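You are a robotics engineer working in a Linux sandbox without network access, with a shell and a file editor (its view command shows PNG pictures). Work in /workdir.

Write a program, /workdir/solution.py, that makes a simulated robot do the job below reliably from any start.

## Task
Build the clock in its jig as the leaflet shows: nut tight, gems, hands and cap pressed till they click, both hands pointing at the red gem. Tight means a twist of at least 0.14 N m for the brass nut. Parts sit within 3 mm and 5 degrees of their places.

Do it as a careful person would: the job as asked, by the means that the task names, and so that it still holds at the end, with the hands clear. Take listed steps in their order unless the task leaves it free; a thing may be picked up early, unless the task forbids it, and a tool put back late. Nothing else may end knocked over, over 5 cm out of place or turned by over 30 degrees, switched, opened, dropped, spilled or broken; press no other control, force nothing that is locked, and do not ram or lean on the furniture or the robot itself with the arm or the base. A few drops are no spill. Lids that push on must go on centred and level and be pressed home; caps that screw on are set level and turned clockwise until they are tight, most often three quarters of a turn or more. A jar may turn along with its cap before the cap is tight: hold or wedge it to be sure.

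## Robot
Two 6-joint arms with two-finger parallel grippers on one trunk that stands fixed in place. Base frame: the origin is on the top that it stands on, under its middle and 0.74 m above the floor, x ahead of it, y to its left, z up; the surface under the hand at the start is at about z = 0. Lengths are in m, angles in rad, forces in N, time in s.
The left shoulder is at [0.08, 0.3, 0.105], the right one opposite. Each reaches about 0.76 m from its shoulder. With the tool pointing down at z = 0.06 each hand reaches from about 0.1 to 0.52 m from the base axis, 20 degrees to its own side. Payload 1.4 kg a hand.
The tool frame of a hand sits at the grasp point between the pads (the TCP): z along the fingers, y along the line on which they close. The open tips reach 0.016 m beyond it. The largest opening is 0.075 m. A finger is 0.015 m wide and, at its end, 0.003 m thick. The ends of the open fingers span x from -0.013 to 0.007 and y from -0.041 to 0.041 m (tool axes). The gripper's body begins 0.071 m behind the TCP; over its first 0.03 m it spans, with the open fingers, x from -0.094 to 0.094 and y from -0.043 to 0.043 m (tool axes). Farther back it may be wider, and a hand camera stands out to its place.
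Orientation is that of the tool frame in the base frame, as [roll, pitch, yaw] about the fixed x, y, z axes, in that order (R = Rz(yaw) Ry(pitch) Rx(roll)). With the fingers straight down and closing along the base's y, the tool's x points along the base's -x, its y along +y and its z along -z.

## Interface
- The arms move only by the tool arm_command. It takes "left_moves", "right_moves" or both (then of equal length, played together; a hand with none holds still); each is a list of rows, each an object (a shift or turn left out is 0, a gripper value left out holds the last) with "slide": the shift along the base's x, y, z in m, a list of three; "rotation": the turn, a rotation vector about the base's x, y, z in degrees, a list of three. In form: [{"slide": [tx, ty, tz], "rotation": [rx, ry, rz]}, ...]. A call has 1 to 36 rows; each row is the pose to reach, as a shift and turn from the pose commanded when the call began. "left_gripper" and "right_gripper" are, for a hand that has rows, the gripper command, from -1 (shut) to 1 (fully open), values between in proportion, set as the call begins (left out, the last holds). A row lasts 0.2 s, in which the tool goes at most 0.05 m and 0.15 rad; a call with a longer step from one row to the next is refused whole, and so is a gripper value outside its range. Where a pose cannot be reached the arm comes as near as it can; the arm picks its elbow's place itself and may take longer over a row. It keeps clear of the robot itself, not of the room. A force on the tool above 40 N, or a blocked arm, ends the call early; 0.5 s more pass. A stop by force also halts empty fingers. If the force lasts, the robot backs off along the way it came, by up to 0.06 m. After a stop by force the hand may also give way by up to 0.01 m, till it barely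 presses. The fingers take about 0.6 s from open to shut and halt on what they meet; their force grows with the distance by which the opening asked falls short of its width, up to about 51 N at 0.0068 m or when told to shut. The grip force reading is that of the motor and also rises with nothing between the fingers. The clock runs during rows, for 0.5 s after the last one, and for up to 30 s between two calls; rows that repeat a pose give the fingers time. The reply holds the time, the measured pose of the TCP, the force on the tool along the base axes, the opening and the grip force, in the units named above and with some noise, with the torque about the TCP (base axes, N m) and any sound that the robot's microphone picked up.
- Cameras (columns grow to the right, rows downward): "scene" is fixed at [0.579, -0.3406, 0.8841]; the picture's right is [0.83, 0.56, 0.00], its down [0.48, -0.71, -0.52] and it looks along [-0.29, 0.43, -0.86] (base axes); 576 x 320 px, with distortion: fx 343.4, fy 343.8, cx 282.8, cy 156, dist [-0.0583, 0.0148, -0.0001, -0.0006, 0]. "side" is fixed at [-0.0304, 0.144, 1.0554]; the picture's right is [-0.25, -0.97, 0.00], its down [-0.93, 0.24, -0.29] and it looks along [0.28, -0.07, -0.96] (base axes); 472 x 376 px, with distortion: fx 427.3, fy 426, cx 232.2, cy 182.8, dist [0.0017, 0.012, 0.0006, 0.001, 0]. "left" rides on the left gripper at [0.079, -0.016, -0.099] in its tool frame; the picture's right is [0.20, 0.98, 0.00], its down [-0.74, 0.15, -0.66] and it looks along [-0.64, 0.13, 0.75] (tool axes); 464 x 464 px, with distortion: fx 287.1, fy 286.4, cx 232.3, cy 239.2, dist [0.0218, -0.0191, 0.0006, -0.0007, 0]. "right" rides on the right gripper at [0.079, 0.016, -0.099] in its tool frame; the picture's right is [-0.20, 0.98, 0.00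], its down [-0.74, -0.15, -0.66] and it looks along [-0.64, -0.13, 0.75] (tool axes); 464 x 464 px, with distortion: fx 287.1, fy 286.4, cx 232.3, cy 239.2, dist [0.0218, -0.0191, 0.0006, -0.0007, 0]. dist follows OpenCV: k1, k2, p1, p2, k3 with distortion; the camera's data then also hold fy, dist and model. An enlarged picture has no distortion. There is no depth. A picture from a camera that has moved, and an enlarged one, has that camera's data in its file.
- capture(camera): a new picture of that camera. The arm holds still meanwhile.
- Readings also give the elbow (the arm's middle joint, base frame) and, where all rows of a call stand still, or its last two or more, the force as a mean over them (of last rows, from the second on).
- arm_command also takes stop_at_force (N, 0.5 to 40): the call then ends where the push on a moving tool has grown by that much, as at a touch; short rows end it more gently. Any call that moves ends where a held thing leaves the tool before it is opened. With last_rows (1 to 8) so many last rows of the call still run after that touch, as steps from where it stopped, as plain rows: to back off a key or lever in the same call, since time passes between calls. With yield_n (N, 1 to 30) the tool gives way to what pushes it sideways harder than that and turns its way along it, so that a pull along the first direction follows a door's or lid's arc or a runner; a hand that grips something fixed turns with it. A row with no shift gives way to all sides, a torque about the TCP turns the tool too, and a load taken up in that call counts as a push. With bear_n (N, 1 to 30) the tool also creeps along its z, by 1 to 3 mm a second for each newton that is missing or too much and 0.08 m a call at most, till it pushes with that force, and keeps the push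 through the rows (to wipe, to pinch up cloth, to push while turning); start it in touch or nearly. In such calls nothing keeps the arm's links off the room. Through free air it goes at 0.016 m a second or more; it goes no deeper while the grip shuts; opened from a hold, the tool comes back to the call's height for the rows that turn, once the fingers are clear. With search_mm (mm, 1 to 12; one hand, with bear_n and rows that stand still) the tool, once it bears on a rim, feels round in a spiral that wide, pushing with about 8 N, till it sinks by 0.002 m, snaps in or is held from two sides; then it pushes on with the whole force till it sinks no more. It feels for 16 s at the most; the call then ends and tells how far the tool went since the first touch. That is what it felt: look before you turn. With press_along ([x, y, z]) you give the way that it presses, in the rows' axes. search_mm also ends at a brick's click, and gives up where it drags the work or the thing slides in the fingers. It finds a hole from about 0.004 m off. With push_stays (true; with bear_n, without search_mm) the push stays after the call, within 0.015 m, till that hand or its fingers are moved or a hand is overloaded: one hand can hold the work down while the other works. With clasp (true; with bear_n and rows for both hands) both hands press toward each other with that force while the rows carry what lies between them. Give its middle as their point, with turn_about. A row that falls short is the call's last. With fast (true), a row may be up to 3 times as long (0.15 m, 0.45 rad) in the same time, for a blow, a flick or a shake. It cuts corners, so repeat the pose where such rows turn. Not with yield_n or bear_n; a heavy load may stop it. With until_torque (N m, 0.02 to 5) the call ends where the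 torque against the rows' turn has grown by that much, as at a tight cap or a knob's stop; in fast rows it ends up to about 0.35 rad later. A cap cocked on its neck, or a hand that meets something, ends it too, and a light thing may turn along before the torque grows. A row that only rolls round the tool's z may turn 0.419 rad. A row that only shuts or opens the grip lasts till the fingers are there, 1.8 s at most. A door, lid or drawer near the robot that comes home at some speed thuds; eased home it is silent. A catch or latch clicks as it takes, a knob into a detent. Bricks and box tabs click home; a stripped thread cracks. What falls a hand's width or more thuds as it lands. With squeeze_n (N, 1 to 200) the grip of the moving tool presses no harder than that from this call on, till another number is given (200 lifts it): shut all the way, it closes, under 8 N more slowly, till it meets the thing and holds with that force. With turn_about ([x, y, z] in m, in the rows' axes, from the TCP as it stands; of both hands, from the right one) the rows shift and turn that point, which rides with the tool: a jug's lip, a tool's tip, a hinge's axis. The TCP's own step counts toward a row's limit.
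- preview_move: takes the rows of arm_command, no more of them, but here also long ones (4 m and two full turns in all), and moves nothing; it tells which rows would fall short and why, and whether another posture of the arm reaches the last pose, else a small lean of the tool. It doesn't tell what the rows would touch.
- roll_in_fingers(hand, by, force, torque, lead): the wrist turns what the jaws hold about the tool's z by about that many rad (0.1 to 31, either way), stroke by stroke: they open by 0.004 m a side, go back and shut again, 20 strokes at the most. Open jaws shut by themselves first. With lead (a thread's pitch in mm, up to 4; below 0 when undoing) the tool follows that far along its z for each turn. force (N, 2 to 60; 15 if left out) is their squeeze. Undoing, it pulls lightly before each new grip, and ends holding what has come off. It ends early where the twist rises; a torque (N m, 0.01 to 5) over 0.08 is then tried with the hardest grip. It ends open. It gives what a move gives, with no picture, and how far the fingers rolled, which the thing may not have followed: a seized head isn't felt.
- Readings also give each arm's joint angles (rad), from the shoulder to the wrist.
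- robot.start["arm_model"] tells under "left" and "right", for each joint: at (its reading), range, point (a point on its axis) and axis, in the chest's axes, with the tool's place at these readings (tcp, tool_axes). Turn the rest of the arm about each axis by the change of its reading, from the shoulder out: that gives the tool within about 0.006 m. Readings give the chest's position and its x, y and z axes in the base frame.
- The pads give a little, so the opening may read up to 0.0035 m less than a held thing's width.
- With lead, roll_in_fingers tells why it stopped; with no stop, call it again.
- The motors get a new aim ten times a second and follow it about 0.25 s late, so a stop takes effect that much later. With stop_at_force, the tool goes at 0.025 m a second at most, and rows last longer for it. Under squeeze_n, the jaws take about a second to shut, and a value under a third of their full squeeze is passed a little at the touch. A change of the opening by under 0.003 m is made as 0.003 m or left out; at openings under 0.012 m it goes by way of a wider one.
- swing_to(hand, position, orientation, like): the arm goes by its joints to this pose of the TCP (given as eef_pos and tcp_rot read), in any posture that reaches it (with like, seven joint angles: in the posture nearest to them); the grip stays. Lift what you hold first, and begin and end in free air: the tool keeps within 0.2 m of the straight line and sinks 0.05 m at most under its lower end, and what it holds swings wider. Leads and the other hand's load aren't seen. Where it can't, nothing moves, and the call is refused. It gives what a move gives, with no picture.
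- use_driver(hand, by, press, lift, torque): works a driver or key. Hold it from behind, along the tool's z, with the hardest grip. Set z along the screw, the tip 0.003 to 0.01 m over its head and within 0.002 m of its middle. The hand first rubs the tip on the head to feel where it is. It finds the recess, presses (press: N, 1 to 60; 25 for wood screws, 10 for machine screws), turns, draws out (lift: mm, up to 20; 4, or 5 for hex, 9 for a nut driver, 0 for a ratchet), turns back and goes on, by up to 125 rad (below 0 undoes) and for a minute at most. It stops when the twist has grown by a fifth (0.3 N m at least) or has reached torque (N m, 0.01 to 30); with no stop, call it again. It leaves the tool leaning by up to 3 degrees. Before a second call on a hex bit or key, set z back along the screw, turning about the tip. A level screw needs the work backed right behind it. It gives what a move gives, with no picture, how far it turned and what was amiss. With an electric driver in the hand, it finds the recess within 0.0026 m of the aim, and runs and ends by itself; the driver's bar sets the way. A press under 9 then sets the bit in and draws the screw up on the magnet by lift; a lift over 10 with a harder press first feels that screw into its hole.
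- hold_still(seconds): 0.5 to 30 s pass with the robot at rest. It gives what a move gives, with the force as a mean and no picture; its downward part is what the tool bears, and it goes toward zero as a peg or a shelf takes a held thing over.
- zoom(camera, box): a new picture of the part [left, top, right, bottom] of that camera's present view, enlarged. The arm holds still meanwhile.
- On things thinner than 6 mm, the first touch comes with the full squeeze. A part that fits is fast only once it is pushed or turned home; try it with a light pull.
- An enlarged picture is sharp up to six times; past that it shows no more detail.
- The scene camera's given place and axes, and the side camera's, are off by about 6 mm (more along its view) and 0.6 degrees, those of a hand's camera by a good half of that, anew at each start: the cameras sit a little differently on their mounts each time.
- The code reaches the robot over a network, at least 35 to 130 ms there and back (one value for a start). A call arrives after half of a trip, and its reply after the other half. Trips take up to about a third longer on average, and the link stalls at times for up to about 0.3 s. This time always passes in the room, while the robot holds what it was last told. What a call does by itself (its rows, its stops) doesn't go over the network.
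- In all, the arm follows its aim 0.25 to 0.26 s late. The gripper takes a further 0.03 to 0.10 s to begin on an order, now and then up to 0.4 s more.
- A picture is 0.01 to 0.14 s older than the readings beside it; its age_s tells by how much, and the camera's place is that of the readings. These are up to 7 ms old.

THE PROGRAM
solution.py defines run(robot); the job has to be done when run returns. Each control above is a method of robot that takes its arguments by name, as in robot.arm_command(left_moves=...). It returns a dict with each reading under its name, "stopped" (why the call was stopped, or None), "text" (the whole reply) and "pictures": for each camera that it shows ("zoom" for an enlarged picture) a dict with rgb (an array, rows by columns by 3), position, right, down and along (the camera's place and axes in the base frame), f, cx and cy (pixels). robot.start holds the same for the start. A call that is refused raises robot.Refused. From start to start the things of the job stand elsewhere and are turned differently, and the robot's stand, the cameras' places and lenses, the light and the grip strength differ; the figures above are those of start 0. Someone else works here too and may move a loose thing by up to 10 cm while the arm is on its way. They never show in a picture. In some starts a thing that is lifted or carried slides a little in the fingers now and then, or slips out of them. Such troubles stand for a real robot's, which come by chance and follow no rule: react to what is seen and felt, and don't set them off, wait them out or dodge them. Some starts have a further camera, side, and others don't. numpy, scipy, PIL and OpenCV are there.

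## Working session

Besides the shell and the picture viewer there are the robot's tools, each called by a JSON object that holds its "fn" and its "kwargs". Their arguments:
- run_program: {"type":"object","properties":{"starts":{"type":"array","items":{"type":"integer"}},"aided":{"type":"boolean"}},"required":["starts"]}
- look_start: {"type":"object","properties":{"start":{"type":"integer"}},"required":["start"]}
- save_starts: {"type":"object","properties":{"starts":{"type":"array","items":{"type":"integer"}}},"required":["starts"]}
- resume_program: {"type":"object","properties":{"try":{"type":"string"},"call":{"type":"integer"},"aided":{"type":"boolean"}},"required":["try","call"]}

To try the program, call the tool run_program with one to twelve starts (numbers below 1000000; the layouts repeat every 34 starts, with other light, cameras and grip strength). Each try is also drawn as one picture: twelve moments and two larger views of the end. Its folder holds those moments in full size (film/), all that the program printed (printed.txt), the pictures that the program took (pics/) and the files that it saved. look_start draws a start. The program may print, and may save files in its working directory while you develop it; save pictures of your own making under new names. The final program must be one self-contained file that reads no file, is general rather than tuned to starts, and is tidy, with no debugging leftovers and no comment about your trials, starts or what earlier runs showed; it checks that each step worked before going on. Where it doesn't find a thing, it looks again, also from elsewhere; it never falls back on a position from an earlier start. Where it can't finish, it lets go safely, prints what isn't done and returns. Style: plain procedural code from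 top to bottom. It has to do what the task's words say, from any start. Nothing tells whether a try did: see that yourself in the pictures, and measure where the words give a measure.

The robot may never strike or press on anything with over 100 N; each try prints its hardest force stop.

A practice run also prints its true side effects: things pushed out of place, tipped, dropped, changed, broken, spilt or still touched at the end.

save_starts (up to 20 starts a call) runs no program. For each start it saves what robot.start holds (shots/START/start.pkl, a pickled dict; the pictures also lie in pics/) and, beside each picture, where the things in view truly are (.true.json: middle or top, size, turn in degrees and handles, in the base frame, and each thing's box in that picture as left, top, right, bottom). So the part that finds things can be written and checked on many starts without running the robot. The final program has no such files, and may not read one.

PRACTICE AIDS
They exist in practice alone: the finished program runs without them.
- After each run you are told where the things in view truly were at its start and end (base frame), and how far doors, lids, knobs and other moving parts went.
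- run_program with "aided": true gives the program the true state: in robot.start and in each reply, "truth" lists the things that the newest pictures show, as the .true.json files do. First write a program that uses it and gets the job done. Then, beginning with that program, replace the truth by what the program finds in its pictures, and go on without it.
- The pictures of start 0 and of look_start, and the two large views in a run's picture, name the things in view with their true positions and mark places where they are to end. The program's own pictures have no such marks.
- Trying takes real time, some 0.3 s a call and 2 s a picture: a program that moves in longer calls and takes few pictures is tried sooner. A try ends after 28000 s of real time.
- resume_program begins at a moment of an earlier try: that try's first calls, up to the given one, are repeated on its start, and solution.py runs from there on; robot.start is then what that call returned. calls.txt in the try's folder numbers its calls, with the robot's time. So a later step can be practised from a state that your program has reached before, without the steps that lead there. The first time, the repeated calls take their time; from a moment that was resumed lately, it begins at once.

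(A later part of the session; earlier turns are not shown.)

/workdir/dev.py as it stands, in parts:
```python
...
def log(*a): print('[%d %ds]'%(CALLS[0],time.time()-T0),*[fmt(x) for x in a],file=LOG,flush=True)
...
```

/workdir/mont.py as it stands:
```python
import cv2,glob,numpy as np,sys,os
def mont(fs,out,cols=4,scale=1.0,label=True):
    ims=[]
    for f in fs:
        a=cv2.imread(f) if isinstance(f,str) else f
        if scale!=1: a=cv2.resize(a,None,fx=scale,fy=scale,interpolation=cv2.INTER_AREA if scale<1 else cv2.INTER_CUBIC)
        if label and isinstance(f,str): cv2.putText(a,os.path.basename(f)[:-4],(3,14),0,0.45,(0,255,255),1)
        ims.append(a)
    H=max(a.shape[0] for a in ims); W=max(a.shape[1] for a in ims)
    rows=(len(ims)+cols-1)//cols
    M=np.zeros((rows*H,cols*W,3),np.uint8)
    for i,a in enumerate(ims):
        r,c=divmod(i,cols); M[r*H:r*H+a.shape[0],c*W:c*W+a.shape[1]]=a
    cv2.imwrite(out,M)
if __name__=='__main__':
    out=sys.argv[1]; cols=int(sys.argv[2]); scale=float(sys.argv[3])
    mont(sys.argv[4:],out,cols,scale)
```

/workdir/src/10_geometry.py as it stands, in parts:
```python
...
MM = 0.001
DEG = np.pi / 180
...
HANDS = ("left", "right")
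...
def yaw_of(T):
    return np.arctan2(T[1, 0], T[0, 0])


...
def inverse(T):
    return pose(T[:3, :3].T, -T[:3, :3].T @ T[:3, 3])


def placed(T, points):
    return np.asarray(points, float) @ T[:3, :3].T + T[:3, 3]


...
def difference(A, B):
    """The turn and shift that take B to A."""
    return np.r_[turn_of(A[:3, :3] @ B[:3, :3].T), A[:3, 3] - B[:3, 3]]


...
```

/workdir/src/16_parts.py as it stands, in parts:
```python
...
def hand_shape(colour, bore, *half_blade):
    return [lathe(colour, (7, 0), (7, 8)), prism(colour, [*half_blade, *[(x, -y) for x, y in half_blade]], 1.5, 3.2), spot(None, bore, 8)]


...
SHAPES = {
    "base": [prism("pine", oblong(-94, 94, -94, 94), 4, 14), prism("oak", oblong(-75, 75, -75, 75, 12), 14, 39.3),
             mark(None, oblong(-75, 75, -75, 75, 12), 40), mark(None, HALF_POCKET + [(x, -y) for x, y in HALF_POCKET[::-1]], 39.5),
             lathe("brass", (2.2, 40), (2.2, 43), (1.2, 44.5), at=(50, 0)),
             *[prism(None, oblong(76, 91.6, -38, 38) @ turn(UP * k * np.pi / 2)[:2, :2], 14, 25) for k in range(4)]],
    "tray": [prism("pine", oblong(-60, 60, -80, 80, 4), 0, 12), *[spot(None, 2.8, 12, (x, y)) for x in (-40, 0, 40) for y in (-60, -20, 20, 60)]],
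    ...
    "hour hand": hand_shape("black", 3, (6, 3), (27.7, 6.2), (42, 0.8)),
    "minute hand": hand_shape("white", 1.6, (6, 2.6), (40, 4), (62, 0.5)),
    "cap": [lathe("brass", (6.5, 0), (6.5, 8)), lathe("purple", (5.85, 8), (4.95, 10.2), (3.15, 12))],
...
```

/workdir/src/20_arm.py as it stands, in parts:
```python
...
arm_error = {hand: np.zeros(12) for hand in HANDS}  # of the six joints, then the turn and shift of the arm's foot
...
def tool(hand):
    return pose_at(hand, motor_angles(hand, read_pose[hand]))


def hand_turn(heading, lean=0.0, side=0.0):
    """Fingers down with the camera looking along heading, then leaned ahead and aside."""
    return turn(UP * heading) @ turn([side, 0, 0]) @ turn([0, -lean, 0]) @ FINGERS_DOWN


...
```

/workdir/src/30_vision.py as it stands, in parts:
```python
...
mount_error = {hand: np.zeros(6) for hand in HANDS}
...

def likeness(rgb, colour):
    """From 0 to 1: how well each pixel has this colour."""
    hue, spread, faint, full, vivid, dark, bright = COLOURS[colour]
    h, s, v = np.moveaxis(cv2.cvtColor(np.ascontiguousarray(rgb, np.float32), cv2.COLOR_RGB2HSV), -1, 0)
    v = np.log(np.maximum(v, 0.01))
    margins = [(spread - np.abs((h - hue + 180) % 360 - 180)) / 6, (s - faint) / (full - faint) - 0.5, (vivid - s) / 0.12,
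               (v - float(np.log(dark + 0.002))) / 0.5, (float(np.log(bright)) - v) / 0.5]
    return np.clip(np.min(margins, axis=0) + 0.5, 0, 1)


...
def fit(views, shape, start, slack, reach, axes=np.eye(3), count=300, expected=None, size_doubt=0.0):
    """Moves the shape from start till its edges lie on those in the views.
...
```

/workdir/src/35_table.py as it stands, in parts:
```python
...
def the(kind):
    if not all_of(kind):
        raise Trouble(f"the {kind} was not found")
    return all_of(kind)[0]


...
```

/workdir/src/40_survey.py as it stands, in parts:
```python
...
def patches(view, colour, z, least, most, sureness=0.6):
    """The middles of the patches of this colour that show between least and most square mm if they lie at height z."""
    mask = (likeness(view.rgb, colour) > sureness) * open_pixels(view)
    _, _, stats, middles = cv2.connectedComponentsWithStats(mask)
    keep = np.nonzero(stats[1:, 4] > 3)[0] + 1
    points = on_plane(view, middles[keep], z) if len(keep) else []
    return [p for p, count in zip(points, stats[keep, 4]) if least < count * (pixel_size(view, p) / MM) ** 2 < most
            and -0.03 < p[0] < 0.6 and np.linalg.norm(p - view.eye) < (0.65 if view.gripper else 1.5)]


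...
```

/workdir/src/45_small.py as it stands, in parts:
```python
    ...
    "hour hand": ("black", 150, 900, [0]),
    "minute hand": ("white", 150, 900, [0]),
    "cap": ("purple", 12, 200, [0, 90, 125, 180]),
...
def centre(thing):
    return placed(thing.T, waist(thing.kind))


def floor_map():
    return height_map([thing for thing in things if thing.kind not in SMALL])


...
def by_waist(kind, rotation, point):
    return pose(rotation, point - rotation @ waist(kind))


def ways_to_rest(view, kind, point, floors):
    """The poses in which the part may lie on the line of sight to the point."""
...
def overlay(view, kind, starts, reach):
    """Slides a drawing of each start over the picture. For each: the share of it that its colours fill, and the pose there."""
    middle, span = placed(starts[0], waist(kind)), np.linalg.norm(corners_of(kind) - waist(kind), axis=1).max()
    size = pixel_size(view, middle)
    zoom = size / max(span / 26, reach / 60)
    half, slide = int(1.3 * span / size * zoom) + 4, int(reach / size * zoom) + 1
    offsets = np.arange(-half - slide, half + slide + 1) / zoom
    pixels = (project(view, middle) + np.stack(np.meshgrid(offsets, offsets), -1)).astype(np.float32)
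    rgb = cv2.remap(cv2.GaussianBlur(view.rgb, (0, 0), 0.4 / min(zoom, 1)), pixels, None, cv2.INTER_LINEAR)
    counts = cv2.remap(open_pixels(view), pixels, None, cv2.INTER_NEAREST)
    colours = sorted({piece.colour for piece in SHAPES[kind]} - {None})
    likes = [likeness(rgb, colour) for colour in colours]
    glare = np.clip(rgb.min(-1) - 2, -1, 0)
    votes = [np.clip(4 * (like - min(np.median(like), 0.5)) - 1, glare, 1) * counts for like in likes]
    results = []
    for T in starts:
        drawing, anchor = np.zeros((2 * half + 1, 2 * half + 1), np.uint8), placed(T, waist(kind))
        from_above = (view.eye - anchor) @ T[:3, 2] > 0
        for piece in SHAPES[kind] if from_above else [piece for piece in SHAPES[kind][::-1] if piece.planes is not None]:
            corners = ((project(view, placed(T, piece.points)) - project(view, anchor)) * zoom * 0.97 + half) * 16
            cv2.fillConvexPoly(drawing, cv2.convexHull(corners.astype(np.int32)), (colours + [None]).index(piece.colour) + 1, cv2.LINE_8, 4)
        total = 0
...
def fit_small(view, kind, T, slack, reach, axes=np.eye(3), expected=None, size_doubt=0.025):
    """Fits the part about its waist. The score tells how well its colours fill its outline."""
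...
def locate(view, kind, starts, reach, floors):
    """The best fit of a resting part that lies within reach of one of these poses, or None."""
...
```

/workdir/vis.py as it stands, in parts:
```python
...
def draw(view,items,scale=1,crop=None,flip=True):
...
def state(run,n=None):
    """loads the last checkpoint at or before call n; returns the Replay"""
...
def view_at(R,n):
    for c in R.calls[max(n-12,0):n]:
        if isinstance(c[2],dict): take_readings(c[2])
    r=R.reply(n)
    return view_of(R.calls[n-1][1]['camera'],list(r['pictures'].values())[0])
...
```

View /workdir/v/a.png

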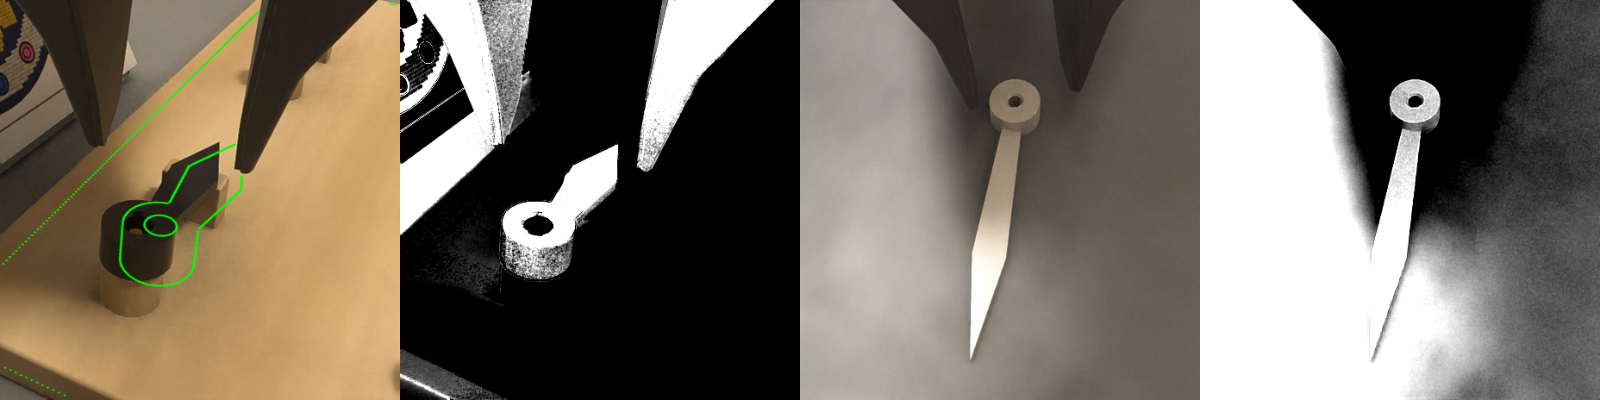

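```bash
cd /workdir; python3 - <<'EOF'
import re
p='src/30_vision.py'; s=open(p).read()
s=s.replace('''def likeness(rgb, colour):
    """From 0 to 1: how well each pixel has this colour."""
''','''def likeness(rgb, colour, window=(1, 99)):
    """From 0 to 1: how well each pixel has this colour. Pale is what is whiter than its surroundings in the window."""
    if colour == "pale":
        tone = np.log(rgb.min(-1) + 0.05).astype(np.float32)
        return np.clip((tone - cv2.morphologyEx(tone, cv2.MORPH_OPEN, np.ones(window, np.uint8)) - 0.08) / 0.25, 0, 1)
''')
open(p,'w').write(s)
p='src/16_parts.py'; s=open(p).read()
s=s.replace('hand_shape("white"','hand_shape("pale"'); open(p,'w').write(s)
p='src/45_small.py'; s=open(p).read()
s=s.replace('"minute hand": ("white",','"minute hand": ("pale",')
s=s.replace("likes = [likeness(rgb, colour) for colour in colours]","likes = [likeness(rgb, colour, (11, 11)) for colour in colours]")
s=s.replace("min(np.median(like), 0.5)","min(np.median(like * counts), 0.5)")
s=s.replace("rgb = cv2.remap(cv2.GaussianBlur(view.rgb, (0, 0), 0.4 / min(zoom, 1)), pixels, None, cv2.INTER_LINEAR)","rgb = cv2.remap(cv2.GaussianBlur(view.rgb, (0, 0), 0.4 / min(zoom, 1)), pixels, None, cv2.INTER_LINEAR, borderMode=cv2.BORDER_REPLICATE)")
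open(p,'w').write(s)
p='src/40_survey.py'; s=open(p).read()
s=s.replace("(likeness(view.rgb, colour) > sureness)","(likeness(view.rgb, colour, (25, 25)) > sureness)")
open(p,'w').write(s)
EOF
cat > k1.py <<'EOF'
from vis import *
R=state('026_start0',56); 
floors=floor_map(); ims=[]
for n,kind,c in ((60,'hour hand',centre(the('hour hand'))),(70,'minute hand',centre(the('minute hand'))),(84,'minute hand',np.array([.12,.03,.004]))):
    v=view_at(R,n)
    st=ways_to_rest(v,kind,c,floors)
    rk=overlay(v,kind,st,0.013); print([(round(s,2),(T[:3,3]/MM).round(1).tolist(),round(yaw_of(T)/DEG)) for s,T in rk[:3]])
    f=locate(v,kind,st,0.013,floors); print(f and (f.T[:3,3]/MM,f.quality,f.score))
    g=fit_small(v,kind,rk[0][1],[1*DEG,1*DEG,10*DEG,.02,.02,.02],2*MM,size_doubt=0.0); g=fit_small(v,kind,g.T,[1*DEG,1*DEG,10*DEG,.02,.02,.02],2*MM,size_doubt=0.0); print('free',g.T[:3,3]/MM,g.quality,g.score)
    ims.append(draw(v,[(SHAPES[kind],g.T)]))
    if n<80:
        b=fit([v],SHAPES['board'],the('board').T,[1*DEG]*3+[.01]*3,5*MM); print('board',b.quality,difference(b.T,the('board').T)/MM)
mont([cv2.resize(i,(460,460)) for i in ims],'v/a.png',4)
print({h:(arm_error[h][:9]/DEG,arm_error[h][9:]/MM,mount_error[h][:3]/DEG,mount_error[h][3:]/MM) for h in HANDS})
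EOF
python3 k1.py
```

```text
[(np.float64(0.24), [473.3, -24.3, 17.6], -88), (np.float64(0.24), [473.3, -24.3, 17.6], -96), (np.float64(0.17), [474.2, -25.4, 20.5], -104)]
(array([472.73, -25.03,  18.09]), 0.6038202564921226, np.float64(0.4798893175627056))
free [473.3  -26.62  16.81] 0.6098194883554157 0.5696191186303491
board 0.9831463000267724 [ 0.14 -2.72 -6.15  3.62  3.85  1.95]
[(np.float64(0.46), [472.5, -126.7, 18.0], -88), (np.float64(0.23), [479.4, -122.6, 21.1], -96), (np.float64(0.14), [474.9, -126.5, 18.0], 128)]
(array([ 473.05, -130.59,   17.7 ]), 0.6705161427724565, np.float64(0.4725833468967014))
free [ 472.84 -127.98   13.04] 0.7211487795662325 0.6192436218261719
board 0.9298128967266248 [ 1.57 -0.01 -8.5   4.33  0.01  0.8 ]
[(np.float64(0.55), [117.1, 30.7, 1.6], -72), (np.float64(0.44), [122.4, 42.7, 9.4], -80), (np.float64(0.35), [119.3, 31.7, 1.6], 96)]
(array([120.35,  29.41,  -0.01]), 0.7947094299769967, np.float64(0.6346642153106467))
free [120.19  29.66  -0.49] 0.7960154868830123 0.6415345129305429
{'left': (array([ 0.9 ,  1.41,  0.14,  2.83, -1.36, -0.53,  0.16, -1.01,  0.  ]), array([0.34, 2.02, 1.4 ]), array([-0.12, -0.  , -0.04]), array([-2.25,  2.21,  3.31])), 'right': (array([ 0.56,  1.69, -0.59,  2.25,  0.45,  0.27,  0.32, -0.82,  0.  ]), array([-0.34, -2.02,  0.31]), array([-0.04,  0.18, -0.01]), array([ 4.89, -1.07, -2.27]))}
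```

View /workdir/v/a.png

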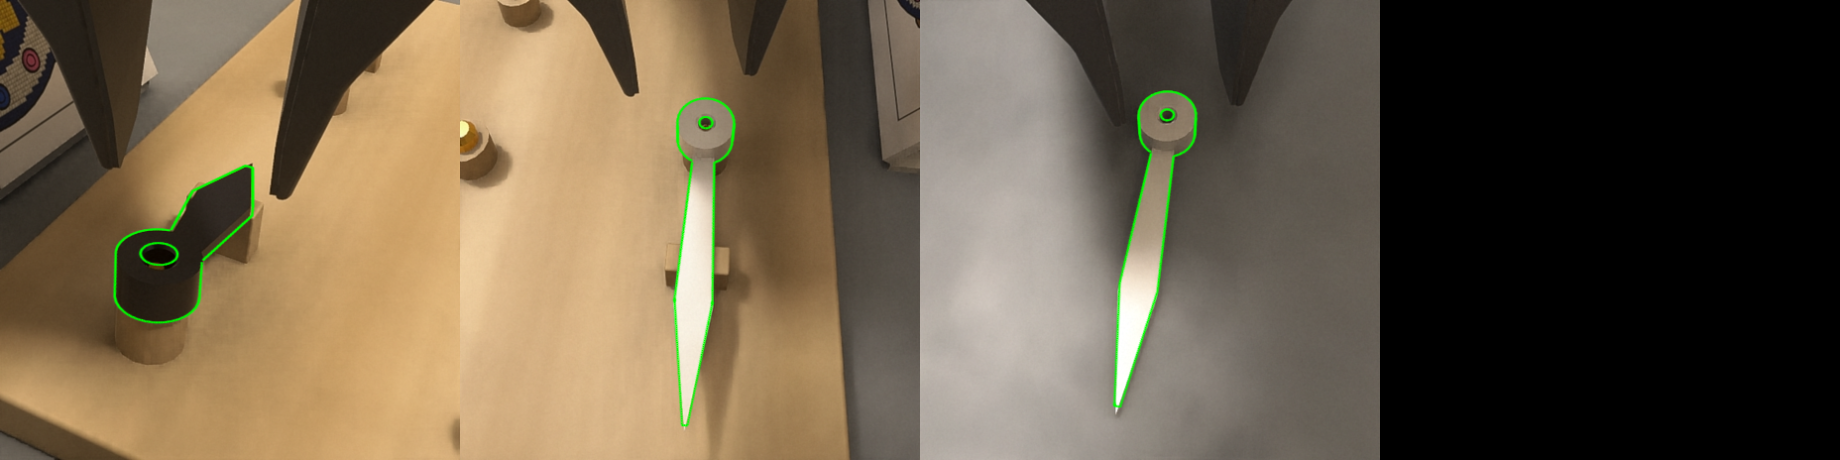

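```bash
cd /workdir; cat > k2.py <<'EOF'
from vis import *
R=state('026_start0',0); floors=floor_map()
for n,kind,c in ((5,'red gem',(262,-219.6,8)),(7,'red gem',(263.6,-220,8)),(32,'blue gem',(356.4,-99,8)),(70,'minute hand',(473,-130.6,22)),(72,'minute hand',(473,-130.6,22)),(91,'cap',(399.3,-204.7,12)),(94,'cap',(400,-204,12)),(96,'cap',(400,-202,12))):
    v=view_at(R,n); st=ways_to_rest(v,kind,np.array(c)*MM,floors)
    f=locate(v,kind,st,0.013,floors); g=f
    for _ in range(2): g=fit_small(v,kind,g.T,[1*DEG,1*DEG,10*DEG,.02,.02,.02],1.5*MM,size_doubt=0.0)
    print(n,kind,f.T[:3,3]/MM,'free',(g.T-f.T)[:3,3]/MM,round(g.quality,2),'sd',np.sqrt(np.diag(np.linalg.inv(g.knowledge+np.eye(6)*10)))[3:]/MM)
print()
for n,kind,c,lean in ((12,'red gem',(2.4,0,15),30),(16,'red gem',(2.4,0,15),30),(37,'blue gem',(1.2,0,17.1),10),(41,'blue gem',(.4,0,18.9),10),(49,'blue gem',(0,0,19.6),10),(102,'cap',(1.8,0,15.9),25),(117,'cap',(1.1,0,16.8),25)):
    v=view_at(R,n); T=v.tool@by_waist(kind,hand_turn(0,lean*DEG).T,np.array(c)*MM); g=Record(T=T)
    for _ in range(2): g=fit_small(v,kind,g.T,[3*DEG,3*DEG,10*DEG,.02,.02,.02],1.2*MM,size_doubt=0.0)
    print(n,kind,c,'free',placed(inverse(v.tool),centre(g))/MM,round(g.quality,2))
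EOF
python3 k2.py
```

```text
5 red gem [ 261.95 -219.6     4.3 ] free [-1.61 -1.22  1.32] 0.74 sd [0.16 0.12 0.13]
7 red gem [ 263.49 -220.23    4.29] free [-2.17  0.35  1.42] 0.7 sd [0.21 0.04 0.13]
32 blue gem [356.38 -99.05   4.01] free [ 0.17  0.08 -0.22] 0.67 sd [0.15 0.07 0.2 ]
70 minute hand [ 473.01 -126.82   18.41] free [ 0.08 -2.1   0.31] 0.57 sd [0.04 0.21 0.41]
72 minute hand [ 473.48 -131.29   17.76] free [-0.27  2.93 -5.04] 0.71 sd [0.03 0.16 0.28]
91 cap [ 399.28 -204.71    7.95] free [ 1.89  0.45 -1.44] 0.67 sd [0.22 0.06 0.17]
94 cap [ 400.05 -204.08    7.78] free [ 2.44 -1.31 -2.1 ] 0.79 sd [0.17 0.09 0.15]
96 cap [ 400.42 -202.07    7.75] free [ 0.29 -3.21 -2.51] 0.61 sd [0.03 0.21 0.17]

12 red gem (2.4, 0, 15) free [ 3.18  0.18 13.8 ] 0.67
16 red gem (2.4, 0, 15) free [ 2.14 -0.05 15.27] 0.61
37 blue gem (1.2, 0, 17.1) free [ 0.69  0.05 17.82] 0.69
41 blue gem (0.4, 0, 18.9) free [-1.68 -0.28 22.  ] 0.67
49 blue gem (0, 0, 19.6) free [-0.87 -0.15 20.76] 0.63
102 cap (1.8, 0, 15.9) free [ 1.69  0.15 15.98] 0.54
117 cap (1.1, 0, 16.8) free [ 1.56  0.17 16.17] 0.54
```

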